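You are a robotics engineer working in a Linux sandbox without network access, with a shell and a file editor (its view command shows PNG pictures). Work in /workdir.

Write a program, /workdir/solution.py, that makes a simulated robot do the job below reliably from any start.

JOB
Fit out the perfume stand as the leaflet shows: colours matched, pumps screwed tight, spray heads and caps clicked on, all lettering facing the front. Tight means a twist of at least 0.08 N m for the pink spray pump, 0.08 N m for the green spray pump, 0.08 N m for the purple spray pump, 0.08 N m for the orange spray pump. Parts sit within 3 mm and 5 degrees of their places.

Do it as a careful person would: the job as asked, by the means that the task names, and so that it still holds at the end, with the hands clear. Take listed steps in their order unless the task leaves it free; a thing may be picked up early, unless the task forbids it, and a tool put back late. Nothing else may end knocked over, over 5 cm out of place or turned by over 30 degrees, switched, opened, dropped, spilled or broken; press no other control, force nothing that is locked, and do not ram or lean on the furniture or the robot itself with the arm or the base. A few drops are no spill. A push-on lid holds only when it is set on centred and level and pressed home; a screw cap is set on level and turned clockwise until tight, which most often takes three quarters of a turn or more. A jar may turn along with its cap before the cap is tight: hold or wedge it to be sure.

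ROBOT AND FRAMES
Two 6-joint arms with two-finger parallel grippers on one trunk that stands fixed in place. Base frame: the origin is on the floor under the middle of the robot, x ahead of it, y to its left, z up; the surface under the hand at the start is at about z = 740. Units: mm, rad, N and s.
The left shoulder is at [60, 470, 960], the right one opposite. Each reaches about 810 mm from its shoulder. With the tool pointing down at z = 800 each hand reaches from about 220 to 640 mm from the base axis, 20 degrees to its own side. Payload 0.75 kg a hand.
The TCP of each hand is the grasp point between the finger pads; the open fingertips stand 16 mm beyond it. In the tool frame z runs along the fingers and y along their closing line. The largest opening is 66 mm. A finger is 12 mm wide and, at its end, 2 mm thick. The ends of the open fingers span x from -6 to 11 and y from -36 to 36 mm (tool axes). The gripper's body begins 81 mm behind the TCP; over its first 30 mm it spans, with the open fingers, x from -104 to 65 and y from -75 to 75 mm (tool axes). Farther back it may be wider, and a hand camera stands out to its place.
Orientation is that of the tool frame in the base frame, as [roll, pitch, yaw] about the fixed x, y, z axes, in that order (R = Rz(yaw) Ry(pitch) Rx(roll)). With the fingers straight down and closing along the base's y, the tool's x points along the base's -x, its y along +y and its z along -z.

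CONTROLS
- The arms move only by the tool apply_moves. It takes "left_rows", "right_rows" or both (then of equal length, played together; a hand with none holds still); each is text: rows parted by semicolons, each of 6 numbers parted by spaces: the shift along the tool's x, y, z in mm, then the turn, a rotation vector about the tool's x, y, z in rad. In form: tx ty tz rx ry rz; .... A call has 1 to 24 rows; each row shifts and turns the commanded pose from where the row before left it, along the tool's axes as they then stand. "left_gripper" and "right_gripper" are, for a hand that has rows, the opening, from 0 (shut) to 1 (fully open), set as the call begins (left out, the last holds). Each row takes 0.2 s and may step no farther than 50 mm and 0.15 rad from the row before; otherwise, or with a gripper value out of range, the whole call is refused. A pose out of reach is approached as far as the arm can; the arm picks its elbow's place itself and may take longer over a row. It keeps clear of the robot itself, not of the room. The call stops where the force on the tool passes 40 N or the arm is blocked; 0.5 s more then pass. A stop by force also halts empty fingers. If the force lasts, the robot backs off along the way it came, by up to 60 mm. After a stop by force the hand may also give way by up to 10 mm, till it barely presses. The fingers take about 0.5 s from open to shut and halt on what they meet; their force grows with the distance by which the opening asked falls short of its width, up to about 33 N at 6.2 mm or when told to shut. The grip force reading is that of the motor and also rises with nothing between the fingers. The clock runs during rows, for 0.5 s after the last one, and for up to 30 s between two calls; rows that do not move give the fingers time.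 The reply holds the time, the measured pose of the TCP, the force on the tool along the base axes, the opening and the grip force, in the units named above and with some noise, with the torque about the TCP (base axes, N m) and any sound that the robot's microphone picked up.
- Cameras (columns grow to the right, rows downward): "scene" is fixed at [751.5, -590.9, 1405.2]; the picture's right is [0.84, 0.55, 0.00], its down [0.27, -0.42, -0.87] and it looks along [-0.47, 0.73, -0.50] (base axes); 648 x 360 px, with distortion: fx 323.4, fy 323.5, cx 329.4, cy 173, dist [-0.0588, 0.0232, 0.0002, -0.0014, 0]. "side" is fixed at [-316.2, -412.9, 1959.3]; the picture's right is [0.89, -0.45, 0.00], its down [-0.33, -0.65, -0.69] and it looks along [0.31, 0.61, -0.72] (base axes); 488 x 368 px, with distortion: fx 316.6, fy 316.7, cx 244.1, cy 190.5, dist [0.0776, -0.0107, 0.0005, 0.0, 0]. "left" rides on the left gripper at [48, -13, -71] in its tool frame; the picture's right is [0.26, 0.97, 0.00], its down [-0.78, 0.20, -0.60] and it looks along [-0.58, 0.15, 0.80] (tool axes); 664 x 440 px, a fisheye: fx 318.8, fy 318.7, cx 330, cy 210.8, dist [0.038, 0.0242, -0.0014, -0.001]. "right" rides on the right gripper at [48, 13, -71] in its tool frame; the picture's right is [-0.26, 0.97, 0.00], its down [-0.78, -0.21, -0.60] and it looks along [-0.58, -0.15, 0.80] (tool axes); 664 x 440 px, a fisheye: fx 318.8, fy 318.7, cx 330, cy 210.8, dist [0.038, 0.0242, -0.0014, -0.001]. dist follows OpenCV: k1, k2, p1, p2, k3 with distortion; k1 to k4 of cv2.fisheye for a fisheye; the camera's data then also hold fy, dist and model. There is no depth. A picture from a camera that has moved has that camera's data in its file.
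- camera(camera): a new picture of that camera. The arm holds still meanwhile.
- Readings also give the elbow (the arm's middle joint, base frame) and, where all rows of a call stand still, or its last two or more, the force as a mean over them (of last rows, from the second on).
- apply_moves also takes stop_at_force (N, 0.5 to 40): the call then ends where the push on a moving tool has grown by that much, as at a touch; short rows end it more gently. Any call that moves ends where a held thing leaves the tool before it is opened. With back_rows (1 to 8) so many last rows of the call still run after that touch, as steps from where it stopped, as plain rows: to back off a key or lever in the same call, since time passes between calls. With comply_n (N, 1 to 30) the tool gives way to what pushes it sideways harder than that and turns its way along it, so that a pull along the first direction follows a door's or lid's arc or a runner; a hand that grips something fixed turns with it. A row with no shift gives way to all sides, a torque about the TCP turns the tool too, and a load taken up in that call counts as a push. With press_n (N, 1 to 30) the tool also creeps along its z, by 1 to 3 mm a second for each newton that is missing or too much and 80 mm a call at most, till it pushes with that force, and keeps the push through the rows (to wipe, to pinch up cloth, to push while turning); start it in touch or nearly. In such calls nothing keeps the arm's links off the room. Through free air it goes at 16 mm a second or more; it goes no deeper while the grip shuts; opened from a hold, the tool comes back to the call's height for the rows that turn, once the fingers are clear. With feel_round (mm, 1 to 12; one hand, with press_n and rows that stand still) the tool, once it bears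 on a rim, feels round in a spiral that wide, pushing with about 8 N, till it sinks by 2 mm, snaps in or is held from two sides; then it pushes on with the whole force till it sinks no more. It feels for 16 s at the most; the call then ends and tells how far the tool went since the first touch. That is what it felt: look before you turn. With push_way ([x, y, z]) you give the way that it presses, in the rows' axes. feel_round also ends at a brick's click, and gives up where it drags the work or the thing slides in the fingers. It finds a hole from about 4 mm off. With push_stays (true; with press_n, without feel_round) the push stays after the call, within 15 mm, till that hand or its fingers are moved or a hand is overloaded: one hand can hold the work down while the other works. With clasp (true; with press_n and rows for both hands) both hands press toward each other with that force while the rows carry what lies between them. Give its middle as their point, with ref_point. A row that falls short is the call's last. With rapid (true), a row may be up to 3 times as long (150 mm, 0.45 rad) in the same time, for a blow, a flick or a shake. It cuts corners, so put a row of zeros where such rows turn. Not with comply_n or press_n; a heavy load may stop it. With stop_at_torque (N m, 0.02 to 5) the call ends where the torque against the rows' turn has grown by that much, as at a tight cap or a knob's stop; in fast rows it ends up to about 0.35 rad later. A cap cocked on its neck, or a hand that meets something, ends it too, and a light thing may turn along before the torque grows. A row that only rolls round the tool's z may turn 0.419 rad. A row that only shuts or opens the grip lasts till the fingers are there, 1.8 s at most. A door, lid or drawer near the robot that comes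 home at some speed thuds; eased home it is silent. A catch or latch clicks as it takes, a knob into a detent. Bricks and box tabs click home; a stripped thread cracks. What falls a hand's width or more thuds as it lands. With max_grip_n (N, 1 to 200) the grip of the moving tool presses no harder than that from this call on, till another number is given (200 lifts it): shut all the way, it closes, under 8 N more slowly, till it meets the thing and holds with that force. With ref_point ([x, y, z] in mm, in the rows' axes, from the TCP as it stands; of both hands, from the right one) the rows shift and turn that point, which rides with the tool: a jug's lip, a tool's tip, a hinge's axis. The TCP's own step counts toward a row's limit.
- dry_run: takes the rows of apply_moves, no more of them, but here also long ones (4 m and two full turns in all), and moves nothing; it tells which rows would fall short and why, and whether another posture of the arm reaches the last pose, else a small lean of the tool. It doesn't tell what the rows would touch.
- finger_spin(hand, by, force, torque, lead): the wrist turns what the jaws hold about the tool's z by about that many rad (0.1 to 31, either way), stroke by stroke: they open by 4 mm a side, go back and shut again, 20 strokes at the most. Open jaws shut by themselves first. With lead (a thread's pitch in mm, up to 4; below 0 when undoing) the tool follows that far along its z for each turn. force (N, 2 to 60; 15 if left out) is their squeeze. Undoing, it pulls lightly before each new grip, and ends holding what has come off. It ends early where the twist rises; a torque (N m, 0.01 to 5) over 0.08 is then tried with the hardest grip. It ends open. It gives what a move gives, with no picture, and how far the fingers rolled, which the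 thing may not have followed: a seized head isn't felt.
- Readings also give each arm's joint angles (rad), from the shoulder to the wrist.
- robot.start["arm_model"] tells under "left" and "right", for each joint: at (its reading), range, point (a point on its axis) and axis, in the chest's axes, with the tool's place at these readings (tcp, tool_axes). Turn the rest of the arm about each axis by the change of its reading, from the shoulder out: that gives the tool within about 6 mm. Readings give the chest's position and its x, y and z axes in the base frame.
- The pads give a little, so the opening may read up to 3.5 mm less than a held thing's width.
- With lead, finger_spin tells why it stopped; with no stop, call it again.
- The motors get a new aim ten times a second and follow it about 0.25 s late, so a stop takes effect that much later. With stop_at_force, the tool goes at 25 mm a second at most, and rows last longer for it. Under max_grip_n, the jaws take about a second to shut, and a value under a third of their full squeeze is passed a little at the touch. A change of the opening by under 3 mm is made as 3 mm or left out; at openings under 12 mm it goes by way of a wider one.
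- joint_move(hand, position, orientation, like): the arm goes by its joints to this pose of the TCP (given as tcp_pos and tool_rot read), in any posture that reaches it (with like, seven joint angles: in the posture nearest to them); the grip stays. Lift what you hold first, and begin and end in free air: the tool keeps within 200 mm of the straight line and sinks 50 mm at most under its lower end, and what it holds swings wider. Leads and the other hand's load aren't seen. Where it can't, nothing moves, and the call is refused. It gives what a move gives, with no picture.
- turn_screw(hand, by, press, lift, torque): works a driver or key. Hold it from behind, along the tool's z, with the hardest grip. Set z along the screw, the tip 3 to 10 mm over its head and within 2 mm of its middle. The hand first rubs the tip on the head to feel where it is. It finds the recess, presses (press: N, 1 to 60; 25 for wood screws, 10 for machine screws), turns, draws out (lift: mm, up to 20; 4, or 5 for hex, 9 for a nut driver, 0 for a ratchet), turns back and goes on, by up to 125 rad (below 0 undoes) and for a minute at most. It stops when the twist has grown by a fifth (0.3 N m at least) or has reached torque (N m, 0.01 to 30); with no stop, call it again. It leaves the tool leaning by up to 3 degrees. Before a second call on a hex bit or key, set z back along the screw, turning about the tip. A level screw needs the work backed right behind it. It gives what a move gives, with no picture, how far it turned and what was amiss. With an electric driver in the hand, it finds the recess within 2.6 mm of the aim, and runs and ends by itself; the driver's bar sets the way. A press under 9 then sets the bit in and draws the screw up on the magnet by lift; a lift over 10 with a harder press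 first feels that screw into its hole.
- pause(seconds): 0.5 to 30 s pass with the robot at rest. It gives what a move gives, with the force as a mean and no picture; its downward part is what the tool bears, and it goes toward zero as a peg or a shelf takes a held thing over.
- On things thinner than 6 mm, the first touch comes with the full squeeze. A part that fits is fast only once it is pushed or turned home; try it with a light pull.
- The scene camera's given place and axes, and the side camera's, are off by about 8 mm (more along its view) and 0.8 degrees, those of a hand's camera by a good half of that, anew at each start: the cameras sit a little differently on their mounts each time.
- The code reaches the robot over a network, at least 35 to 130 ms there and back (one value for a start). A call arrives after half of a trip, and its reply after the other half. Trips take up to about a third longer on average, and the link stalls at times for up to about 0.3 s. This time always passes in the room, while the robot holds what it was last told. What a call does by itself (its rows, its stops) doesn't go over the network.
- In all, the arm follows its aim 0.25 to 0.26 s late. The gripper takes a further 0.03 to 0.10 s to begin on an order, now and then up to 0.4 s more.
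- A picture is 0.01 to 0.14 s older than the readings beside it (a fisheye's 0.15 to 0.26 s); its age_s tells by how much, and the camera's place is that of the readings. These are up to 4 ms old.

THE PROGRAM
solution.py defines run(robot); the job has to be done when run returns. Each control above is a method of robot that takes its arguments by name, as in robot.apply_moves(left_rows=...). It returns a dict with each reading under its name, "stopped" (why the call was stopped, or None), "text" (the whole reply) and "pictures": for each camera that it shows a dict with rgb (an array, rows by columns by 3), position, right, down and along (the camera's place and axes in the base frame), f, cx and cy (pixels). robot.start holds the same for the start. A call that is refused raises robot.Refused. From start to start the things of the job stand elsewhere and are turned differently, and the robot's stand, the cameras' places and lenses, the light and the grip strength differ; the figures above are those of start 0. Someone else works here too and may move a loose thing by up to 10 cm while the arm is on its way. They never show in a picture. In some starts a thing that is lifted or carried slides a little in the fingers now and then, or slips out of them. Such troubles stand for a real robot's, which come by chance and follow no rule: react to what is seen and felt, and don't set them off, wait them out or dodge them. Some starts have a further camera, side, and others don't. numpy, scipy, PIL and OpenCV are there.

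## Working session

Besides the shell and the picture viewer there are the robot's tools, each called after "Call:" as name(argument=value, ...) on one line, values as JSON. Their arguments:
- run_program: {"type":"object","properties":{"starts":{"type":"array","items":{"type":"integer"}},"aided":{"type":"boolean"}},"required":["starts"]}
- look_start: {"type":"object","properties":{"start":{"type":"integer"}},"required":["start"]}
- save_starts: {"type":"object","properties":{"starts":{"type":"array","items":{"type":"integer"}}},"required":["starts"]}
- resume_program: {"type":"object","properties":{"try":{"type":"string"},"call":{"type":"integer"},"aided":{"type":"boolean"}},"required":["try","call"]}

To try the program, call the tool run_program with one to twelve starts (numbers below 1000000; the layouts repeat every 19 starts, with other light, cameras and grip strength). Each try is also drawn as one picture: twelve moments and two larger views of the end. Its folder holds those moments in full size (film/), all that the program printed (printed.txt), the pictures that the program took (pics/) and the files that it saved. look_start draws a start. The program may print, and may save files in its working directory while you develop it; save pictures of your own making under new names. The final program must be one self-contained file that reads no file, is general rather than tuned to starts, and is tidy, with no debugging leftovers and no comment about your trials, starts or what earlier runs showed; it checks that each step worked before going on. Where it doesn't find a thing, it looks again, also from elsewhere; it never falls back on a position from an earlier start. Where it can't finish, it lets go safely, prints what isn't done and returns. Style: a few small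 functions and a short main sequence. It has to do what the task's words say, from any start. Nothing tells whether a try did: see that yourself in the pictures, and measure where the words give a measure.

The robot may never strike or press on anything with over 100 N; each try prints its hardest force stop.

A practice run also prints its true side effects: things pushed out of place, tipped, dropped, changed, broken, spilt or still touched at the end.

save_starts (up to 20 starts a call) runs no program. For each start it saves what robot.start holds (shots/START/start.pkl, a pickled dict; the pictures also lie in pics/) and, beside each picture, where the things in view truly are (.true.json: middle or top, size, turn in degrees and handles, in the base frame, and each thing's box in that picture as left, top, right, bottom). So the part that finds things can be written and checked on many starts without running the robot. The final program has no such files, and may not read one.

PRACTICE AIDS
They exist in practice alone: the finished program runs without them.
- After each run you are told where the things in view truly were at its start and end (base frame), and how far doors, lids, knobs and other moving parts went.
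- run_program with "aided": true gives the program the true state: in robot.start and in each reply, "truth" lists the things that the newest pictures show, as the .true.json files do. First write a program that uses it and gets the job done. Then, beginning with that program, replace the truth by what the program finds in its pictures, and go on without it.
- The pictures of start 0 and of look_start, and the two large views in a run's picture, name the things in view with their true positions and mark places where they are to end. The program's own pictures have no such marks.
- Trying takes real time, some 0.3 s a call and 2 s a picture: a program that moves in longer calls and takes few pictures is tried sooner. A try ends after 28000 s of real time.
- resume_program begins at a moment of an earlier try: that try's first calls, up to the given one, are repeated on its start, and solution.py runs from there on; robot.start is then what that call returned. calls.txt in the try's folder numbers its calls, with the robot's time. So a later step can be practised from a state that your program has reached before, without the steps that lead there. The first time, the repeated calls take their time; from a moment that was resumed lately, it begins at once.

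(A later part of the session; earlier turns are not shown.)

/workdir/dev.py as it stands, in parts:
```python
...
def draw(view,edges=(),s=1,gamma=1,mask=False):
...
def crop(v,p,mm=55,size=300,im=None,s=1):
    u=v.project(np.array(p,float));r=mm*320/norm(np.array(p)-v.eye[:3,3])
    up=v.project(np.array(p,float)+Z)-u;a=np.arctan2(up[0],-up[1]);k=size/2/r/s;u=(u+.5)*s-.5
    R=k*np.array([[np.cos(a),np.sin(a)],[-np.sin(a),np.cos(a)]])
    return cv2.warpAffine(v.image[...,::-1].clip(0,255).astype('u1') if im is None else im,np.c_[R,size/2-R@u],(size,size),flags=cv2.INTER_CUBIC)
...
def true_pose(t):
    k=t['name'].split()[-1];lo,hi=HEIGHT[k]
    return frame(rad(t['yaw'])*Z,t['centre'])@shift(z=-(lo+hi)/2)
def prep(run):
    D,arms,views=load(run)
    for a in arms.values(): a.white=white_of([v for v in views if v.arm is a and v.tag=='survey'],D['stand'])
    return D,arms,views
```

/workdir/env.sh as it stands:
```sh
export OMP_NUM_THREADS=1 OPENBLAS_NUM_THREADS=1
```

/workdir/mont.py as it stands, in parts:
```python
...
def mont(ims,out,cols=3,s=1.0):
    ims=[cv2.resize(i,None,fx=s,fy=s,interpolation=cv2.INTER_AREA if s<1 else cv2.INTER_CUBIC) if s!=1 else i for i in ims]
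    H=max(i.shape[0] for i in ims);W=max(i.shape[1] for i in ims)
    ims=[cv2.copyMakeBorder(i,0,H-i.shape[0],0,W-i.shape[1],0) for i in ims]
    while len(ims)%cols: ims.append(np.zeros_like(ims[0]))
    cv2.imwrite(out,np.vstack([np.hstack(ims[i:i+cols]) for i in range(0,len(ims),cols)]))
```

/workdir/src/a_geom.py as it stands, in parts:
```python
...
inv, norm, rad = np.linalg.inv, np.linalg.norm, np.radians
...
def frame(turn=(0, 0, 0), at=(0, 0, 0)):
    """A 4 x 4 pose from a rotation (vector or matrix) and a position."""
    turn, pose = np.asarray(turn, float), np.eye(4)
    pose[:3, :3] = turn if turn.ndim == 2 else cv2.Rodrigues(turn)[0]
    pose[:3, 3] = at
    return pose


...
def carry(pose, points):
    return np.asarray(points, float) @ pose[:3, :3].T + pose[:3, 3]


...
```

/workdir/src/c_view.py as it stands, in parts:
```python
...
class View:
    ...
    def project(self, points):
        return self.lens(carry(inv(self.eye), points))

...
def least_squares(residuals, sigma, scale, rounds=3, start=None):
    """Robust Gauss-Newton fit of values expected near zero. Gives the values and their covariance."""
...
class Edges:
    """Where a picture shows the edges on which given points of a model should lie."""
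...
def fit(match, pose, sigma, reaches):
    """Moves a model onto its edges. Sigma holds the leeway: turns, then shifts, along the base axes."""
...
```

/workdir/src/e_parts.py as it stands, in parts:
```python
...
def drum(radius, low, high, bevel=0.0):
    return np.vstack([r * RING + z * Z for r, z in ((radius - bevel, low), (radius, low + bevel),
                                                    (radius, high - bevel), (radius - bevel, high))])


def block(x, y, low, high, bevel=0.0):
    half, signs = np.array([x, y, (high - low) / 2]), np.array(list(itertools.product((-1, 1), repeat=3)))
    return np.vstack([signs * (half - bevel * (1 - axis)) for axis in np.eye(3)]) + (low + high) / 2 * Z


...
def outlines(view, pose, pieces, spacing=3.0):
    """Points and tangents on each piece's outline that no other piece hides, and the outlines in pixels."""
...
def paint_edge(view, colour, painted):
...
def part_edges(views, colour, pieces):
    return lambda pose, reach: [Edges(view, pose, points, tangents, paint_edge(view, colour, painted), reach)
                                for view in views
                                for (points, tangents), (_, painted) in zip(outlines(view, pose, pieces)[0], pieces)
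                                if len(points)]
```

```bash
cd /workdir; cat src/d_stand.py src/e_parts.py exp/common.py exp/survey0.py exp/e2.py dev.py
```

```text
# ---------------------------------------------------------------- the stand and the calibration on it

POCKETS = np.array([((i - 1.5) * 57, 11, 0) for i in range(4)])
SLOT = np.array([0, -29, 0])


def segments(corners, counts):
    """Points and tangents along a chain of corners."""
    corners = np.array(corners, float)
    lines = [(a + (b - a) * np.arange(1, n + 1)[:, None] / (n + 1), np.tile(unit(b - a), (n, 1)))
             for a, b, n in zip(corners, corners[1:], counts)]
    return np.concatenate(lines, 1)


def rectangle(centre, x, y, z, counts):
    return segments(centre + np.array([(-x, -y, z), (x, -y, z), (x, y, z), (-x, y, z), (-x, -y, z)]), counts * 2)


RIM = rectangle(0, 120, 42.5, 0, (40, 14))
HOLES = np.concatenate([rectangle(p, 16.5, 16.5, -1.1, (8, 8)) for p in POCKETS]
                       + [rectangle(SLOT, 60.4, 1.6, -0.6, (24, 1))], 1)


def hole_edge(profile):
    return np.maximum(contrast(profile)[0], 0)


def stand_edges(views):
    return lambda pose, reach: [Edges(view, pose, *lines, strength, reach) for view in views
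                                for lines, strength in ((RIM, any_edge), (HOLES, hole_edge))]


def stand_guesses(view, centre, span, yaws):
    """Likely poses of the stand, from its dark holes and its grey top in the picture seen from above."""
    xs, ys = (c + np.arange(-span - 135, span + 136, 3.0) for c in centre[:2])
    image, free = view.from_above(level_grid(xs, ys, STAND_TOP))
    free = free.astype(np.float32)
    light = np.log(image.mean(2) + 10)
    dark = (cv2.GaussianBlur(light * free, (0, 0), 6) / (cv2.GaussianBlur(free, (0, 0), 6) + 1e-3) - light)
    warm = (image[..., 0] - image[..., 2]) / (image.max(2) + 5)
    grey = np.median(warm[free > 0]) - 0.08 - warm if free.any() else warm
    guesses = []
    for yaw in yaws:
        x, y, _ = np.moveaxis(carry(frame(-yaw * Z), level_grid(*[np.arange(-135, 136, 3.0)] * 2, 0)), -1, 0)
        top = (abs(x) < 120) & (abs(y) < 42.5)
        holes = top & ((abs((x + 114) % 57 - 28.5) < 16.5) & (abs(y - 11) < 16.5) | (abs(x) < 60) & (abs(y + 29) < 3))
        pattern = np.where(holes, 1, top * -holes.sum() / (top & ~holes).sum())
        outline = np.where(top, 1, -2.0 * ((abs(x) < 130) & (abs(y) < 52)))
        score = sum(cv2.matchTemplate(np.clip(seen, -top_value, top_value) * free, wanted.astype(np.float32), cv2.TM_CCORR)
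                    for seen, top_value, wanted in ((dark, 0.5, pattern), (2 * grey, 0.1, outline)))
        i, j = np.unravel_index(score.argmax(), score.shape)
        guesses.append((score.max(), frame(yaw * Z, (xs[i + 45], ys[j + 45], STAND_TOP))))
    return [pose for _, pose in sorted(guesses, key=lambda guess: -guess[0])]


def spot_stand(view, near=None):
    """The stand as one picture shows it, with its edges, or None."""
    guesses = (stand_guesses(view, (400, 20), 260, rad(np.arange(0, 360, 6)))[:6] if near is None else
               stand_guesses(view, near[:3, 3], 45, yaw_of(near) + rad(np.arange(-9, 10, 3)))[:2])
    fits = [fit(stand_edges([view]), guess, [0.05] * 3 + [15] * 3, (8, 6, 4, 3, 2, 2)) for guess in guesses]
    pose, (rim, holes), _ = max(fits, key=lambda found: sum(edges.hits().sum() for edges in found[1]))
    if holes.hits().sum() > max(70, 0.6 * holes.free.sum()) and rim.hits().sum() > max(30, 0.5 * rim.free.sum()):
        return pose, (rim, holes)


def finger_edges(view):
    """The outline of the open fingers, which ties the camera to the tool."""
    outline = segments([(-23.1, 6.04, -45), (-1.16, -0.19, 15.75), (8.5, -0.19, 15.75)], (24, 3))
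    outline = np.concatenate([outline, segments([(8.5, 1.99, 15.8), (15.1, 15.4, -16)], [16])], 1)
    points = np.vstack([(outline[0] + view.opening / 2 * Y) * (1, side, 1) for side in (1, -1)])
    tangents = np.vstack([outline[1] * (side, 1, side) for side in (1, -1)])
    tool, everywhere = view.arm.tool(view.joints), np.ones_like(view.free)
    first = Edges(view, tool, points, tangents, any_edge, 2, everywhere)
    shifts = np.array(list(itertools.product(np.arange(-9, 9.1), np.arange(-9, 9.1), np.arange(-16, 16.1, 2))))
    pixels = view.lens(carry(inv(view.arm.mount()), points) + shifts[:, None])
    light = np.log(cv2.GaussianBlur(view.image.mean(2), (0, 0), 1.5) + 10)
    score = abs(sample(light, pixels + 2.5 * first.normals) - sample(light, pixels - 2.5 * first.normals)).clip(0, 0.5).sum(1)
    guess = shift(*view.eye[:3, :3] @ shifts[score.argmax()]) @ tool
    return fit(lambda pose, reach: [Edges(view, pose, points, tangents, any_edge, reach, everywhere)],
               guess, [0.008] * 3 + [3] * 3, (5, 4, 3, 2))[1][0]


ERROR_SIZES = np.r_[rad([1, 1, 1, 2.5, 2.5, 2.5]), 1, 1, 4, 6, 6, 8, rad([0.6] * 3), 0.006]


def calibrate(arms, stand, stand_marks, finger_marks):
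    """Finds the arms' errors and the stand's pose that explain all the edges. Gives that pose."""
    def placed(x):
        return frame((yaw_of(stand) + x[-1]) * Z, (*stand[:2, 3] + x[-3:-1], STAND_TOP))

    def misses(x):
        errors = dict(zip(arms, x[:-3].reshape(len(arms), -1)))
        out = []
        for edges in stand_marks + finger_marks:
            arm = edges.view.arm
            thing = inv(arm.tool(edges.view.joints, errors[arm])) @ placed(x) if edges in stand_marks else np.eye(4)
            out.append(edges.misses(inv(arm.mount(errors[arm])) @ thing, errors[arm][15]))
        return np.concatenate(out) / 2

    sigma = np.r_[np.tile(ERROR_SIZES, len(arms)), 50, 50, 0.3]
    x = np.r_[np.concatenate([arm.errors for arm in arms]), 0, 0, 0]
    for scale in (20, 3, 0.4):
        x = least_squares(misses, sigma, scale, 2, x)[0]
    for arm, errors in zip(arms, x[:-3].reshape(len(arms), -1)):
        arm.errors = errors
    return placed(x)


# ---------------------------------------------------------------- the parts and how they look

COLOURS = ('pink', 'green', 'purple', 'orange')
RING = np.column_stack([f(np.arange(32) * np.pi / 16) for f in (np.cos, np.sin, np.zeros_like)])


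def drum(radius, low, high, bevel=0.0):
    return np.vstack([r * RING + z * Z for r, z in ((radius - bevel, low), (radius, low + bevel),
                                                    (radius, high - bevel), (radius - bevel, high))])


def block(x, y, low, high, bevel=0.0):
    half, signs = np.array([x, y, (high - low) / 2]), np.array(list(itertools.product((-1, 1), repeat=3)))
    return np.vstack([signs * (half - bevel * (1 - axis)) for axis in np.eye(3)]) + (low + high) / 2 * Z


# Convex pieces of each kind of part, and whether they are painted. The front is towards -y.
PIECES = {
    'bottle': [(block(16, 16, 0, 60, 0.9), True), (drum(7.2, 60, 70, 0.8), False)],
    'pump': [(drum(12.5, 0, 1.5), True), (drum(10, 1.5, 17, 0.7), True), (drum(5, 17, 19), True),
             (drum(2, 19, 27), False), (drum(3.5, -12, 0), False), (drum(1.5, -48, -12), False)],
    'head': [(drum(6, 0, 14, 0.5), True)],
    'cap': [(drum(13, 0, 39, 0.8), True)],
    'plate': [(block(60, 1.5, 0, 22), True)],
}


def outlines(view, pose, pieces, spacing=3.0):
    """Points and tangents on each piece's outline that no other piece hides, and the outlines in pixels."""
    eye = carry(inv(pose), view.eye[:3, 3])
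    chains, polygons = [], []
    for corners, _ in pieces:
        ahead = unit(corners.mean(0) - eye)
        across = unit(np.cross(ahead, (0.6, 0.7, 0.1)))
        flat = (corners - eye) @ np.array([across, np.cross(ahead, across)]).T / ((corners - eye) @ ahead)[:, None]
        hull = cv2.convexHull((flat * 320).astype(np.float32), clockwise=True, returnPoints=False)[:, 0]
        loop = np.r_[hull, hull[0]]
        length = np.r_[0, np.cumsum(norm(np.diff(flat[loop], axis=0), axis=1))] * 320
        at = np.linspace(0, length[-1], int(length[-1] / spacing) + 6, endpoint=False)
        side = np.searchsorted(length, at, 'right') - 1
        edges = corners[loop[side + 1]] - corners[loop[side]]
        points = corners[loop[side]] + edges * ((at - length[side]) / np.diff(length)[side])[:, None]
        chains.append((points, unit(edges)))
        polygons.append(view.project(carry(pose, points)).astype(np.float32))
    seen = []
    for i, (points, tangents) in enumerate(chains):
        keep = np.ones(len(points), bool)
        for j, (corners, painted) in enumerate(pieces):
            low, high = corners[:, 2].min(), corners[:, 2].max()
            behind = (eye[2] > high) if pieces[i][0][:, 2].mean() > high else (eye[2] < low)
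            if j != i and not (behind and painted != pieces[i][1]):
                keep &= np.array([cv2.pointPolygonTest(polygons[j], tuple(map(float, p)), True) < -1.5 for p in polygons[i]])
        seen.append((points[keep], tangents[keep]))
    return seen, polygons


TINTS = {'pink': (315, 365, 0.24), 'green': (85, 170, 0.24), 'purple': (245, 298, 0.24), 'orange': (5, 30, 0.5),
         'gold': (32, 56, 0.52), 'wood': (27, 60, 0.13)}
LABEL = {name: i for i, name in enumerate([*TINTS, 'grey', 'glare', 'hidden'])}


def labels_of(colours, white):
    """Sorts pixels by hue and saturation."""
    hue, saturation, value = np.moveaxis(cv2.cvtColor((colours / white).astype(np.float32), cv2.COLOR_RGB2HSV), -1, 0)
    labels = np.full(hue.shape, LABEL['grey'], np.uint8)
    labels[colours.min(-1) > 215] = LABEL['glare']
    for name, (low, high, least) in reversed(TINTS.items()):
        labels[((hue - low) % 360 < high - low) & (saturation > least) & (saturation * value > 7)] = LABEL[name]
    return labels


def white_of(views, stand):
    """The colour that the grey top of the stand has in these pictures."""
    grid = carry(stand, level_grid(np.arange(-115, 115, 3), np.r_[-38, -35, -22, -18, -14, -10, 34, 38], 0))
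    colours = np.vstack([image[free] for image, free in (view.from_above(grid) for view in views)])
    return np.median(colours / colours.mean(1, keepdims=True), 0)


def paint_edge(view, colour, painted):
    def strength(profile):
        labels = labels_of(profile, view.arm.white)
        own, other = labels == LABEL[colour], (labels < LABEL['wood']) & (labels != LABEL[colour])
        inside, outside = own[:, :-8] | own[:, 2:-6], own[:, 8:]
        gate = np.where(outside, 0.1, np.where(inside, 1, 0.3)) if painted else np.where(own[:, :-8], 0.1, 0.6)
        return np.minimum(any_edge(profile), 0.25 + 0.2 * any_edge(profile)) * gate * ~other[:, :-8]
    return strength


def part_edges(views, colour, pieces):
    return lambda pose, reach: [Edges(view, pose, points, tangents, paint_edge(view, colour, painted), reach)
                                for view in views
                                for (points, tangents), (_, painted) in zip(outlines(view, pose, pieces)[0], pieces)
                                if len(points)]


import pickle
np.set_printoptions(precision=2, suppress=True, linewidth=200)
DEV = {'views': [], 'log': []}
_view_init = View.__init__
def _init(self, arm, picture=None):
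    if picture is None:
        r = arm.robot.camera(camera=arm.side); picture = r['pictures'][arm.side]
        DEV['truth'] = {**DEV.get('truth', {}), **{t['name']: t for t in r.get('truth') or []}}
    _view_init(self, arm, picture)
    self.index = len(DEV['views'])
    DEV['views'].append(dict(side=arm.side, joints=arm.joints, opening=arm.opening, errors=arm.errors.copy(), tag=DEV.get('tag'), time=arm.reply['time'],
        truth=DEV.get('truth'), picture={**picture, 'rgb': cv2.imencode('.png', picture['rgb'])[1]}))
View.__init__ = _init
def dump(robot):
    DEV['start'] = {k: v for k, v in robot.start.items()}
    pickle.dump(DEV, open('dev.pkl', 'wb'))


def down(heading, pitch=0.0, roll=0.0, at=(0, 0, 0)):
    return frame(heading * Z, at) @ frame(-pitch * Y) @ frame(roll * X) @ frame(np.pi * Y)

def park(arm):
    arm.swing(down(0, 0, 0, (330, 470 * arm.sign, 1000)), 950)

def gaze(point, distance, heading, pitch, roll=0.0):
    return down(heading, pitch, roll, point) @ shift(0.24 * distance - 48, 0, 71 - distance)

def survey(arms):
    views, stand, marks, fmarks = [], None, [], []
    for arm in arms[::-1]:
        park(arm)
    for arm in arms:
        mine = []
        for x, y, pitch, heading in ((290, 400, 0, 15), (370, 380, 25, 15), (350, 100, 25, 0), (260, 100, 0, 0)):
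            arm.swing(down(-rad(heading) * arm.sign * -1, rad(pitch), 0, (x, y * arm.sign, 1000)), 950, 2)
            mine.append(View(arm))
        fmarks += [finger_edges(v) for v in mine]
        views += mine
        found = [f for f in (spot_stand(v) for v in mine) if f]
        marks += [e for f in found for e in f[1]]
        if stand is None:
            stand = max(found, key=lambda f: f[1][1].hits().sum())[0]
        stand = calibrate(arms, stand, marks, fmarks)
        bearing = np.arctan2(*(stand[:2, 3] - arm.shoulder[:2])[::-1])
        for turn, pitch, roll, distance in ((0, 0, 0, 260), (60, 0, 0, 210), (100, 0, 20, 230), (45, 30, 0, 250), (0, 35, 0, 280),
                                            (-45, 25, 0, 240), (-100, 0, -20, 230), (-60, 0, 0, 210), (0, 10, 0, 200)):
            for extra in range(0, 40, 5):
                pose = gaze(stand[:3, 3], distance, bearing + rad(turn), rad(pitch), rad(roll))
                pose = shift(*stand[:3, 3]) @ frame(rad(extra) * np.array([np.sin(bearing), -np.cos(bearing), 0])) @ shift(*-stand[:3, 3]) @ pose
                pose[2, 3] = max(pose[2, 3], 890)
                if arm.reaches(pose, 0.05):
                    arm.swing(pose, 890, 2)
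                    view = View(arm); views.append(view)
                    f = spot_stand(view, stand)
                    if f: marks += f[1]
                    break
        stand = calibrate(arms, stand, marks, fmarks)
        park(arm)
    return stand, views


def run(robot):
    arms = [Arm(robot, s) for s in ('left', 'right')]
    DEV['truth'] = {t['name']: t for t in robot.start['truth']}
    try:
        DEV['tag'] = 'survey'
        stand, views = survey(arms)
        DEV['errors'] = [a.errors for a in arms]; DEV['stand'] = stand
        print(stand[:3, 3], np.degrees(yaw_of(stand)))
        th = dict(DEV['truth'])
        for arm in arms:
            names = [n for n in th if (n.split()[-1] in ('bottle', 'plate') if arm.side == 'left' else n.split()[-1] in ('pump', 'head', 'cap') and (th[n]['tilt'] > 20 or n.split()[0] in ('pink', 'purple')))]
            for n in names:
                DEV['tag'] = n
                p = np.array(th[n]['centre'], float); bearing = np.arctan2(*(p[:2] - arm.shoulder[:2])[::-1])
                for turn, pitch, d in ((0, 0, 170), (50, 30, 200)):
                    for extra in range(0, 50, 5):
                        pose = gaze(p, d, bearing + rad(turn) * arm.sign, rad(pitch))
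                        pose = shift(*p) @ frame(rad(extra) * np.array([np.sin(bearing), -np.cos(bearing), 0])) @ shift(*-p) @ pose
                        pose[2, 3] = max(pose[2, 3], 875)
                        if arm.reaches(pose, 0.05):
                            arm.swing(pose, 875, 2); View(arm); break
            park(arm)
    finally:
        dump(robot)
import pickle,glob,json,os,sys,time
from mont import mont
from truth import truth
exec(''.join(open(f).read() for f in sorted(glob.glob('/workdir/src/*.py'))))
np.set_printoptions(precision=2, suppress=True, linewidth=200)
class FakeRobot:
    def __init__(s,start): s.start=start
def startof(s): return pickle.load(open(f'/workdir/shots/{s}/start.pkl','rb'))
def draw(view,edges=(),s=1,gamma=1,mask=False):
    im=(255*(view.image[...,::-1]/255).clip(0,1)**gamma).astype('u1')
    im=cv2.resize(im,None,fx=s,fy=s,interpolation=cv2.INTER_CUBIC)
    if mask:
        c,_=cv2.findContours(cv2.resize(view.free,None,fx=s,fy=s).astype('u1'),cv2.RETR_LIST,cv2.CHAIN_APPROX_NONE);cv2.drawContours(im,c,-1,(255,255,0),1)
    for e in edges:
        if e.view is not view: continue
        for u,hit,fr in zip(e.found-e.offsets[:,None]*e.normals,e.hits(),e.free):
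            cv2.circle(im,tuple(np.round((u+.5)*s-.5).astype(int)),1,(0,255,0) if hit else (0,0,255) if fr else (255,0,0),-1)
    return im
def load(run,errors=True):
    D=pickle.load(open(glob.glob(f'/workdir/runs/{run}/dev.pkl')[0],'rb'))
    arms={h:Arm(FakeRobot(D['start']),h) for h in ('left','right')};views=[]
    if errors and 'errors' in D:
        for a,e in zip(arms.values(),D['errors']): a.errors=e
    for i,v in enumerate(D['views']):
        a=arms[v['side']];a.joints,a.opening=v['joints'],v['opening']
        w=View(a,{**v['picture'],'rgb':cv2.imdecode(v['picture']['rgb'],1)});w.tag=v['tag'];w.index=i;w.truth=v['truth'];views.append(w)
    return D,arms,views
def crop(v,p,mm=55,size=300,im=None,s=1):
    u=v.project(np.array(p,float));r=mm*320/norm(np.array(p)-v.eye[:3,3])
    up=v.project(np.array(p,float)+Z)-u;a=np.arctan2(up[0],-up[1]);k=size/2/r/s;u=(u+.5)*s-.5
    R=k*np.array([[np.cos(a),np.sin(a)],[-np.sin(a),np.cos(a)]])
    return cv2.warpAffine(v.image[...,::-1].clip(0,255).astype('u1') if im is None else im,np.c_[R,size/2-R@u],(size,size),flags=cv2.INTER_CUBIC)
HEIGHT={'bottle':(0,70),'pump':(-48,27),'head':(0,14),'cap':(0,39),'plate':(0,22)}
def true_pose(t):
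    k=t['name'].split()[-1];lo,hi=HEIGHT[k]
    return frame(rad(t['yaw'])*Z,t['centre'])@shift(z=-(lo+hi)/2)
def prep(run):
    D,arms,views=load(run)
    for a in arms.values(): a.white=white_of([v for v in views if v.arm is a and v.tag=='survey'],D['stand'])
    return D,arms,views
```

View /workdir/start0/pics/000_scene.png

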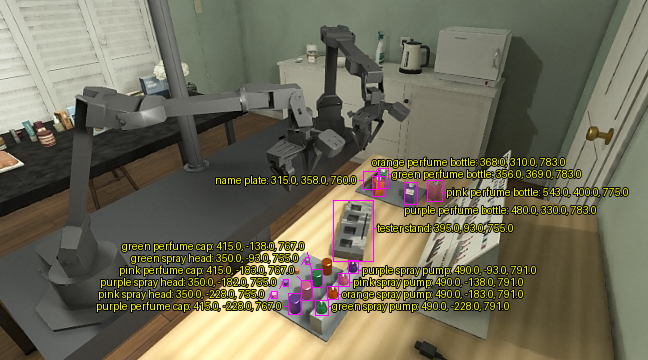

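```bash
cd /workdir; cat t5.py; cat truth.py lay.py mont.py; . env.sh; python lay.py | head -80; ls runs/009_start2 runs/009_start2/pics | head -30
```

```text
from dev import *
o=[]
for s in (9,10,15):
    D,arms,views=prep(f'009_start{s}');th=D['truth'];tr=th['tester stand'];G=D['stand']@inv(frame(rad(tr['yaw'])*Z,(*tr['centre'][:2],770)))
    for n,t in th.items():
        vs=[v for v in views if v.tag==n]
        if not vs or t['tilt']>20: continue
        k=n.split()[-1];c='gold' if k=='plate' else n.split()[0]
        pcs=PIECES[k][:4] if k!='plate' else [(block(60,1.5,8,22),True)]
        P0=G@true_pose(t);P,ed,sd=fit(part_edges(vs,c,pcs),P0,[1e-4,1e-4,.05,3,3,2],(6,4,3,2,2))
        print(s,n,P[:3,3]-P0[:3,3],np.degrees(turn_of(P@inv(P0))[2]).round(1),sd[3:],[(int(e.hits().sum()),int(e.free.sum()),float(np.median(e.offsets[e.weights>.4]).round(1)) if (e.weights>.4).any() else 0) for e in ed])
        if n.split()[0] in('pink','name') or s==15 and k=='bottle':
            for v in vs: o.append(crop(v,t['centre']+(k=='pump')*22*Z,{'head':15,'cap':30,'plate':70,'pump':24}.get(k,48),320,draw(v,ed,5),5))
mont(o[:36],'v/a.png',6)
import json,glob,numpy as np
def truth(s):
    th={}
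    for f in glob.glob(f'/workdir/shots/{s%19}/pics/*.true.json'):
        for t in json.load(open(f))['things']: th[t['name']]=t
    return th
import json,glob,pickle
for s in range(19):
    th={}
    for f in glob.glob(f'shots/{s}/pics/*.true.json'):
        for t in json.load(open(f))['things']: th[t['name']]=t
    d=pickle.load(open(f'shots/{s}/start.pkl','rb'))
    print('---',s,list(d['pictures']),d['left_tcp_pos'],d['right_tcp_pos'],d['chest position'],{k:v['rgb'].shape[:2] for k,v in d['pictures'].items()})
    for n in sorted(th,key=lambda n:n.split()[-1]):
        t=th[n]; print('  ',n,t['centre'],t['size'],t['yaw'],t['tilt'],t['foot_top_z'],{k:v for k,v in t.items() if k not in('name','centre','size','yaw','tilt','foot_top_z','box')} or '')
import cv2,numpy as np,sys,glob
def mont(ims,out,cols=3,s=1.0):
    ims=[cv2.resize(i,None,fx=s,fy=s,interpolation=cv2.INTER_AREA if s<1 else cv2.INTER_CUBIC) if s!=1 else i for i in ims]
    H=max(i.shape[0] for i in ims);W=max(i.shape[1] for i in ims)
    ims=[cv2.copyMakeBorder(i,0,H-i.shape[0],0,W-i.shape[1],0) for i in ims]
    while len(ims)%cols: ims.append(np.zeros_like(ims[0]))
    cv2.imwrite(out,np.vstack([np.hstack(ims[i:i+cols]) for i in range(0,len(ims),cols)]))
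--- 0 ['scene', 'right', 'left', 'side'] [360.6, 211.2, 985.9] [340.9, -94.7, 1009.2] [-0.1, -0.3, 960.1] {'scene': (360, 648), 'right': (440, 664), 'left': (440, 664), 'side': (368, 488)}
   pink perfume bottle [543.0, 400.0, 775.0] [32.0, 32.0, 70.0] -121.0 0 [740.0, 810.0] 
   green perfume bottle [356.0, 369.0, 783.0] [32.0, 32.0, 70.0] -77.0 0 [748.0, 818.0] 
   purple perfume bottle [480.0, 330.0, 783.0] [32.0, 32.0, 70.0] 9.0 0 [748.0, 818.0] 
   orange perfume bottle [368.0, 310.0, 783.0] [32.0, 32.0, 70.0] -134.0 0 [748.0, 818.0] 
   pink perfume cap [415.0, -183.0, 767.0] [27.0, 26.0, 39.0] -90.0 0 [748.0, 787.0] 
   green perfume cap [415.0, -138.0, 767.0] [27.0, 26.0, 39.0] -90.0 0 [748.0, 787.0] 
   purple perfume cap [415.0, -228.0, 767.0] [27.0, 26.0, 39.0] -90.0 0 [748.0, 787.0] 
   pink spray head [350.0, -228.0, 755.0] [13.0, 12.0, 14.0] -90.0 0 [748.0, 762.0] 
   green spray head [350.0, -93.0, 755.0] [13.0, 12.0, 14.0] -90.0 0 [748.0, 762.0] 
   purple spray head [350.0, -182.0, 755.0] [13.0, 12.0, 14.0] -90.0 0 [748.0, 762.0] 
   name plate [315.0, 358.0, 760.0] [120.0, 3.0, 22.0] -91.0 0 [749.0, 771.0] 
   pink spray pump [490.0, -138.0, 791.0] [25.0, 25.0, 75.0] -90.0 0 [754.0, 829.0] 
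   green spray pump [490.0, -228.0, 791.0] [25.0, 25.0, 75.0] -90.0 0 [754.0, 829.0] 
   purple spray pump [490.0, -93.0, 791.0] [25.0, 25.0, 75.0] -90.0 0 [754.0, 829.0] 
   orange spray pump [490.0, -183.0, 791.0] [25.0, 25.0, 75.0] -90.0 0 [754.0, 829.0] 
   tester stand [395.0, 93.0, 755.0] [240.0, 85.0, 30.0] 110.0 0 [740.0, 770.0] 
--- 1 ['scene', 'right', 'left', 'side'] [399.8, 254.1, 995.7] [349.8, -56.0, 1016.6] [-0.1, -0.1, 960.0] {'scene': (360, 648), 'right': (440, 664), 'left': (440, 664), 'side': (368, 488)}
   pink perfume bottle [561.0, 455.0, 775.0] [32.0, 32.0, 70.0] 112.0 0 [740.0, 810.0] 
   green perfume bottle [415.0, 447.0, 783.0] [32.0, 32.0, 70.0] -123.0 0 [748.0, 818.0] 
   purple perfume bottle [453.0, 357.0, 783.0] [32.0, 32.0, 70.0] -132.0 0 [748.0, 818.0] 
   orange perfume bottle [346.0, 313.0, 783.0] [32.0, 32.0, 70.0] -26.0 0 [748.0, 818.0] 
   pink perfume cap [365.0, -133.0, 767.0] [27.0, 26.0, 39.0] -90.0 0 [748.0, 787.0] 
   green perfume cap [365.0, -88.0, 767.0] [27.0, 26.0, 39.0] -90.0 0 [748.0, 787.0] 
   purple perfume cap [365.0, -178.0, 767.0] [27.0, 26.0, 39.0] -90.0 0 [748.0, 787.0] 
   pink spray head [300.0, -178.0, 755.0] [13.0, 12.0, 14.0] -90.0 0 [748.0, 762.0] 
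   green spray head [300.0, -43.0, 755.0] [13.0, 12.0, 14.0] -90.0 0 [748.0, 762.0] 
   purple spray head [300.0, -132.0, 755.0] [13.0, 12.0, 14.0] -90.0 0 [748.0, 762.0] 
   name plate [277.0, 388.0, 760.0] [120.0, 3.0, 22.0] -95.0 0 [749.0, 771.0] 
   pink spray pump [440.0, -88.0, 791.0] [25.0, 25.0, 75.0] -90.0 0 [754.0, 829.0] 
   green spray pump [440.0, -178.0, 791.0] [25.0, 25.0, 75.0] -90.0 0 [754.0, 829.0] 
   purple spray pump [440.0, -43.0, 791.0] [25.0, 25.0, 75.0] -90.0 0 [754.0, 829.0] 
   orange spray pump [440.0, -133.0, 791.0] [25.0, 25.0, 75.0] -90.0 0 [754.0, 829.0] 
   tester stand [416.0, 142.0, 755.0] [240.0, 85.0, 30.0] -108.0 0 [740.0, 770.0] 
--- 2 ['scene', 'right', 'left', 'side'] [276.8, 86.9, 1070.7] [313.3, -164.0, 1056.7] [0.0, -0.1, 960.3] {'scene': (360, 648), 'right': (440, 664), 'left': (440, 664), 'side': (368, 488)}
   pink perfume bottle [642.0, 319.0, 775.0] [32.0, 32.0, 70.0] -38.0 0 [740.0, 810.0] 
   green perfume bottle [379.0, 408.0, 756.0] [32.0, 32.0, 70.0] 121.0 90 [740.0, 772.0] 
   purple perfume bottle [544.0, 229.0, 783.0] [32.0, 32.0, 70.0] -68.0 0 [748.0, 818.0] 
   orange perfume bottle [447.0, 219.0, 783.0] [32.0, 32.0, 70.0] -4.0 0 [748.0, 818.0] 
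   pink perfume cap [465.0, -232.0, 767.0] [27.0, 26.0, 39.0] -90.0 0 [748.0, 787.0] 
   green perfume cap [465.0, -187.0, 767.0] [27.0, 26.0, 39.0] -90.0 0 [748.0, 787.0] 
   purple perfume cap [481.0, -294.0, 761.0] [27.0, 26.0, 39.0] 149.0 90 [748.0, 774.0] 
   pink spray head [400.0, -277.0, 755.0] [13.0, 12.0, 14.0] -90.0 0 [748.0, 762.0] 
   green spray head [400.0, -142.0, 755.0] [13.0, 12.0, 14.0] -90.0 0 [748.0, 762.0] 
   purple spray head [400.0, -232.0, 755.0] [13.0, 12.0, 14.0] -90.0 0 [748.0, 762.0] 
   name plate [361.0, 269.0, 760.0] [120.0, 3.0, 22.0] -89.0 0 [749.0, 771.0] 
   pink spray pump [540.0, -187.0, 791.0] [25.0, 25.0, 75.0] -90.0 0 [754.0, 829.0] 
   green spray pump [540.0, -277.0, 791.0] [25.0, 25.0, 75.0] -90.0 0 [754.0, 829.0] 
   purple spray pump [540.0, -142.0, 791.0] [25.0, 25.0, 75.0] -90.0 0 [754.0, 829.0] 
   orange spray pump [540.0, -232.0, 791.0] [25.0, 25.0, 75.0] -90.0 0 [754.0, 829.0] 
   tester stand [498.0, 53.0, 755.0] [240.0, 85.0, 30.0] 85.0 0 [740.0, 770.0] 
--- 3 ['scene', 'right', 'left', 'side'] [352.6, 30.4, 982.8] [325.7, -308.7, 1008.3] [-0.1, -0.0, 960.0] {'scene': (360, 648), 'right': (440, 664), 'left': (440, 664), 'side': (368, 488)}
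   pink perfume bottle [481.0, 287.0, 775.0] [32.0, 32.0, 70.0] 153.0 0 [740.0, 810.0] 
   green perfume bottle [269.0, 273.0, 783.0] [32.0, 32.0, 70.0] 46.0 0 [748.0, 818.0] 
   purple perfume bottle [394.0, 189.0, 783.0] [32.0, 32.0, 70.0] -95.0 0 [748.0, 818.0] 
   orange perfume bottle [248.0, 102.0, 756.0] [32.0, 32.0, 70.0] -22.0 90 [740.0, 772.0] 
   pink perfume cap [315.0, -283.0, 767.0] [27.0, 26.0, 39.0] -90.0 0 [748.0, 787.0] 
   green perfume cap [315.0, -238.0, 767.0] [27.0, 26.0, 39.0] -90.0 0 [748.0, 787.0] 
   purple perfume cap [315.0, -328.0, 767.0] [27.0, 26.0, 39.0] -90.0 0 [748.0, 787.0] 
   pink spray head [249.0, -346.0, 755.0] [13.0, 12.0, 14.0] -115.0 0 [748.0, 762.0] 
   green spray head [250.0, -193.0, 755.0] [13.0, 12.0, 14.0] -90.0 0 [748.0, 762.0] 
   purple spray head [250.0, -283.0, 755.0] [13.0, 12.0, 14.0] -90.0 0 [748.0, 762.0] 
   name plate [235.0, 231.0, 760.0] [120.0, 3.0, 22.0] -86.0 0 [749.0, 771.0] 
   pink spray pump [390.0, -238.0, 791.0] [25.0, 25.0, 75.0] -90.0 0 [754.0, 829.0] 
   green spray pump [390.0, -328.0, 791.0] [25.0, 25.0, 75.0] -90.0 0 [754.0, 829.0] 
   purple spray pump [390.0, -193.0, 791.0] [25.0, 25.0, 75.0] -90.0 0 [754.0, 829.0] 
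   orange spray pump [390.0, -283.0, 791.0] [25.0, 25.0, 75.0] -90.0 0 [754.0, 829.0] 
   tester stand [323.0, -9.0, 755.0] [240.0, 85.0, 30.0] -113.0 0 [740.0, 770.0] 
--- 4 ['scene', 'right', 'left', 'side'] [352.9, 22.9, 959.4] [385.0, -401.0, 1079.6] [0.1, -0.1, 960.0] {'scene': (360, 648), 'right': (440, 664), 'left': (440, 664), 'side': (368, 488)}
   pink perfume bottle [411.0, 70.0, 775.0] [32.0, 32.0, 70.0] -166.0 0 [740.0, 810.0] 
   green perfume bottle [344.0, 259.0, 783.0] [32.0, 32.0, 70.0] 49.0 0 [748.0, 818.0] 
   purple perfume bottle [397.0, 147.0, 783.0] [32.0, 32.0, 70.0] -95.0 0 [748.0, 818.0] 
   orange perfume bottle [298.0, 179.0, 783.0] [32.0, 32.0, 70.0] -176.0 0 [748.0, 818.0] 
   pink perfume cap [298.0, -331.0, 767.0] [27.0, 26.0, 39.0] -93.0 0 [748.0, 787.0] 
   green perfume cap [300.0, -286.0, 767.0] [27.0, 26.0, 39.0] -93.0 0 [748.0, 787.0] 
   purple perfume cap [296.0, -376.0, 767.0] [27.0, 26.0, 39.0] -93.0 0 [748.0, 787.0] 
   pink spray head [231.0, -373.0, 755.0] [13.0, 12.0, 14.0] -93.0 0 [748.0, 762.0] 
   green spray head [237.0, -238.0, 755.0] [13.0, 12.0, 14.0] -93.0 0 [748.0, 762.0] 
   purple spray head [233.0, -328.0, 755.0] [13.0, 12.0, 14.0] -93.0 0 [748.0, 762.0] 
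   name plate [216.0, 220.0, 760.0] [120.0, 3.0, 22.0] -98.0 0 [749.0, 771.0] 
runs/009_start2:
calls.txt
dev.pkl
film
film.png
pics
printed.txt
solution.py

runs/009_start2/pics:
000_left.json
000_left.png
000_right.json
000_right.png
000_scene.json
000_scene.png
000_side.json
000_side.png
005_left.json
005_left.png
007_left.json
007_left.png
010_left.json
010_left.png
012_left.json
012_left.png
015_left.json
015_left.png
017_left.json
017_left.pngTraceback (most recent call last):
  File "/workdir/lay.py", line 9, in <module>
    t=th[n]; print('  ',n,t['centre'],t['size'],t['yaw'],t['tilt'],t['foot_top_z'],{k:v for k,v in t.items() if k not in('name','centre','size','yaw','tilt','foot_top_z','box')} or '')
             ~~~~~^^^^^^^^^^^^^^^^^^^^^^^^^^^^^^^^^^^^^^^^^^^^^^^^^^^^^^^^^^^^^^^^^^^^^^^^^^^^^^^^^^^^^^^^^^^^^^^^^^^^^^^^^^^^^^^^^^^^^^^^^^^^^^^^^^^^^^^^^^^^^^^^^^^^^^^^^^^^^^^^^^^^^^
BrokenPipeError: [Errno 32] Broken pipe
```

```bash
cd /workdir; . env.sh; cat > t6.py <<'E'
from dev import *
o=[]
for s in (9,15,2):
    D,arms,views=prep(f'009_start{s}');th=D['truth'];tr=th['tester stand'];G=D['stand']@inv(frame(rad(tr['yaw'])*Z,(*tr['centre'][:2],770)))
    for n,t in th.items():
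        vs=[v for v in views if v.tag==n]
        if not vs: continue
        k=n.split()[-1]
        if k=='pump' and (t['tilt']>20 or n.startswith('pink')) or k=='bottle' and t['tilt']>20 or k=='cap' and t['tilt']>20:
            for v in vs: o.append(crop(v,carry(G,t['centre'])+(k=='pump' and t['tilt']<20)*22*Z,{'head':15,'cap':30,'plate':70,'pump':24 if t['tilt']<20 else 45}.get(k,48),400,draw(v,(),4),4))
print(len(o));mont(o[:20],'v/a.png',5)
E
timeout 300 python t6.py
```

```text
14
```

View /workdir/v/a.png

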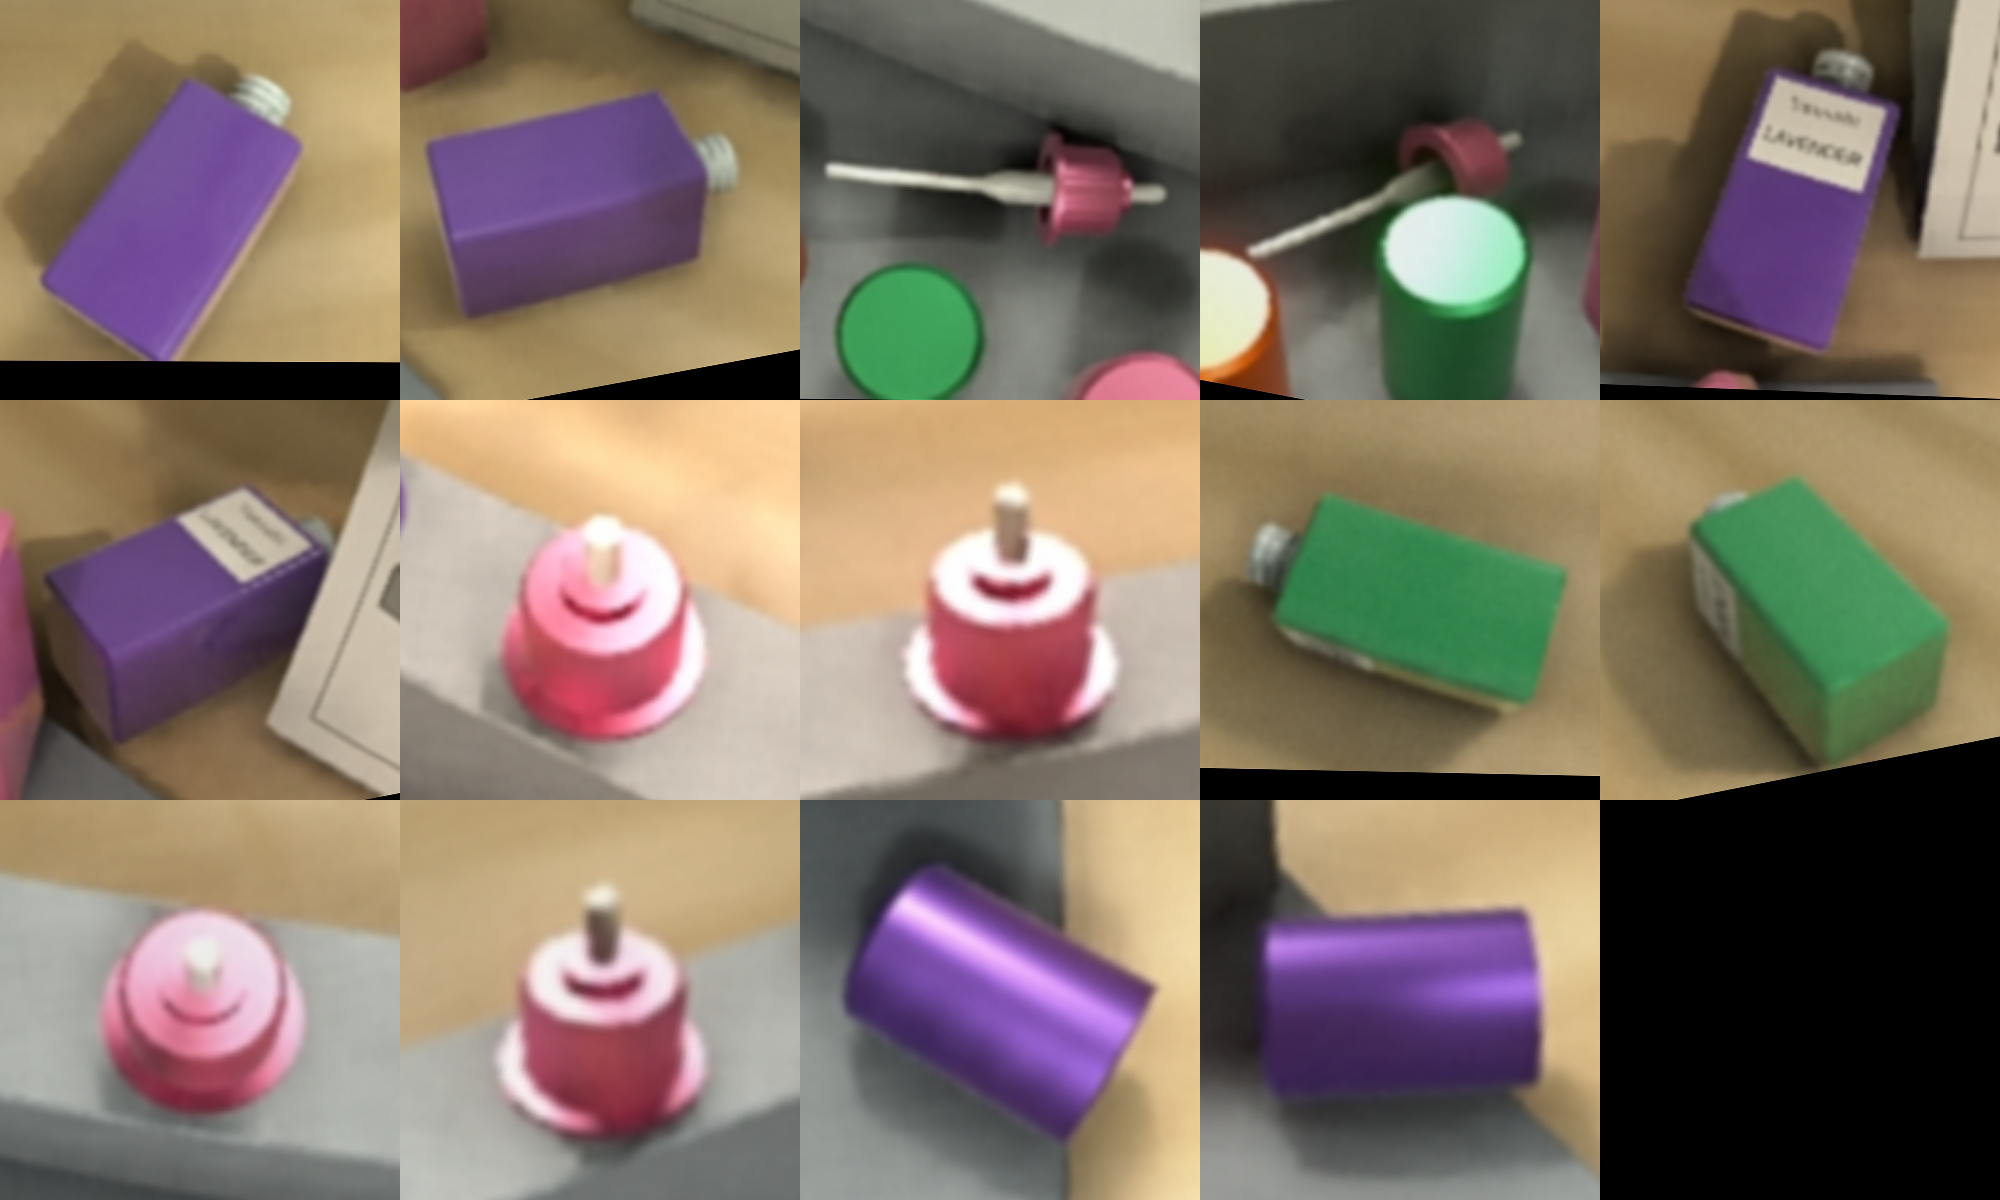

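```bash
cd /workdir; . env.sh; cat > t7.py <<'E'
from dev import *
def build(k,d):
    if k=='bottle': return [(block(d[0],d[0],0,d[1],0.9),True),(drum(d[2],d[1],d[3],.8),False)]
    if k=='pump': return [(drum(d[0],0,d[1]),True),(drum(d[2],d[1],d[3],.7),True),(drum(d[4],d[3],d[5]),True),(drum(d[6],d[5],d[7],.3),False)]
    if k in('head','cap'): return [(drum(d[0],0,d[1],.5),True)]
def spans(k,d):
    if k=='bottle': return [(d[0],0,d[1]),(d[2],d[1],d[3])]
    if k=='pump': return [(d[0],0,d[1]),(d[2],d[1],d[3]),(d[4],d[3],d[5]),(d[6],d[5],d[7])]
    return [(d[0],0,d[1])]
D0={'bottle':[16,58,7.5,70],'pump':[12.5,1.5,10,15,5,17,2,27],'head':[6,14],'cap':[13,39]}
data=[]
for s in (9,10,11,15,2):
    D,arms,views=prep(f'009_start{s}');th=D['truth'];tr=th['tester stand'];G=D['stand']@inv(frame(rad(tr['yaw'])*Z,(*tr['centre'][:2],770)))
    for n,t in th.items():
        vs=[v for v in views if v.tag==n];k=n.split()[-1]
        if len(vs)<2 or t['tilt']>20 or k=='plate' or (s==10 and k=='head'): continue
        data.append([k,n.split()[0],vs,G@true_pose(t)])
for k in D0:
    d=np.array(D0[k],float);items=[x for x in data if x[0]==k];poses=[x[3] for x in items]
    for reach in (5,4,3,2,2):
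        pcs=build(k,d);sp0=spans(k,d)
        poses=[fit(part_edges(x[2],x[1],pcs),P,[1e-4,1e-4,.05,3,3,1.0],(reach,))[0] if reach==5 else P for x,P in zip(items,poses)]
        E=[[(i,Edges(v,P,p,t,paint_edge(v,x[1],pcs[i][1]),reach)) for v in x[2] for i,(p,t) in enumerate(outlines(v,P,pcs,2)[0]) if len(p)] for x,P in zip(items,poses)]
        nd=len(d)
        def mv(P,y): return frame(frame(y[0]*Z)[:3,:3]@P[:3,:3],P[:3,3]+y[1:])
        def res(x):
            sp=spans(k,d+x[:nd]);out=[]
            for j,(es,P) in enumerate(zip(E,poses)):
                Q=mv(P,x[nd+4*j:nd+4*j+4])
                for i,e in es:
                    (r0,a0,b0),(r,a,b)=sp0[i],sp[i];p=e.points*[r/r0,r/r0,1];p[:,2]=a+(p[:,2]-a0)*(b-a)/(b0-a0)
                    out.append(((e.view.project(carry(Q,p))-e.found)*e.normals).sum(1)*e.weights/2)
                out.append([(Q[2,3]-items[j][3][2,3])/1.0])
            return np.concatenate(out)
        x,C=least_squares(res,np.r_[[2.]*nd,np.tile([.05,3,3,3],len(items))],max(reach/8,.3),2)
        d=d+x[:nd];poses=[mv(P,x[nd+4*j:nd+4*j+4]) for j,P in enumerate(poses)]
    print(k,d,np.sqrt(np.diag(C))[:nd]);print('  dz',np.array([P[2,3]-x[3][2,3] for P,x in zip(poses,items)]))
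    print('  dxy',np.array([norm(P[:2,3]-x[3][:2,3]) for P,x in zip(poses,items)]))
    o=[crop(e[0][1].view if w==0 else e[-1][1].view,carry(P,(0,0,{'bottle':35,'pump':12,'head':7,'cap':20}[k])),{'head':15,'cap':30,'pump':24}.get(k,48),320,draw(e[0][1].view if w==0 else e[-1][1].view,[q[1] for q in e],5),5) for e,P in list(zip(E,poses))[::max(1,len(E)//3)][:3] for w in (0,1)]
    globals().setdefault('O',[]).extend(o)
mont(O,'v/a.png',6)
E
timeout 500 python t7.py
```

```text
bottle [15.67 58.55  7.62 70.27] [0.03 0.2  0.04 0.2 ]
  dz [-0.39 -1.37 -0.76 -1.9  -2.7   0.31 -0.26 -0.64 -1.11 -0.85 -0.46 -0.01  0.29  0.22]
  dxy [2.98 0.37 1.14 1.35 1.67 0.35 0.93 0.12 2.07 2.4  2.15 0.79 0.59 0.41]
pump [12.28  2.1   9.53 14.4   5.   17.75  1.92 26.46] [0.11 0.87 0.23 0.6  2.   0.42 0.11 0.42]
  dz [ 1.39 -0.1   1.97  1.54  1.6   0.29  0.1 ]
  dxy [1.57 1.42 1.13 1.34 1.19 0.88 2.43]
head [ 6.23 14.39] [0.08 0.51]
  dz [ 0.2   0.55 -1.18 -0.43 -0.66 -0.1  -0.67 -0.98]
  dxy [2.42 2.34 0.83 0.79 1.77 1.77 0.83 0.46]
cap [13.11 40.08] [0.05 0.34]
  dz [ 1.65  0.12 -1.67 -1.43 -1.86 -0.39  0.1  -0.2  -0.59]
  dxy [1.93 2.2  0.29 0.62 0.54 1.02 1.58 2.07 0.53]
```

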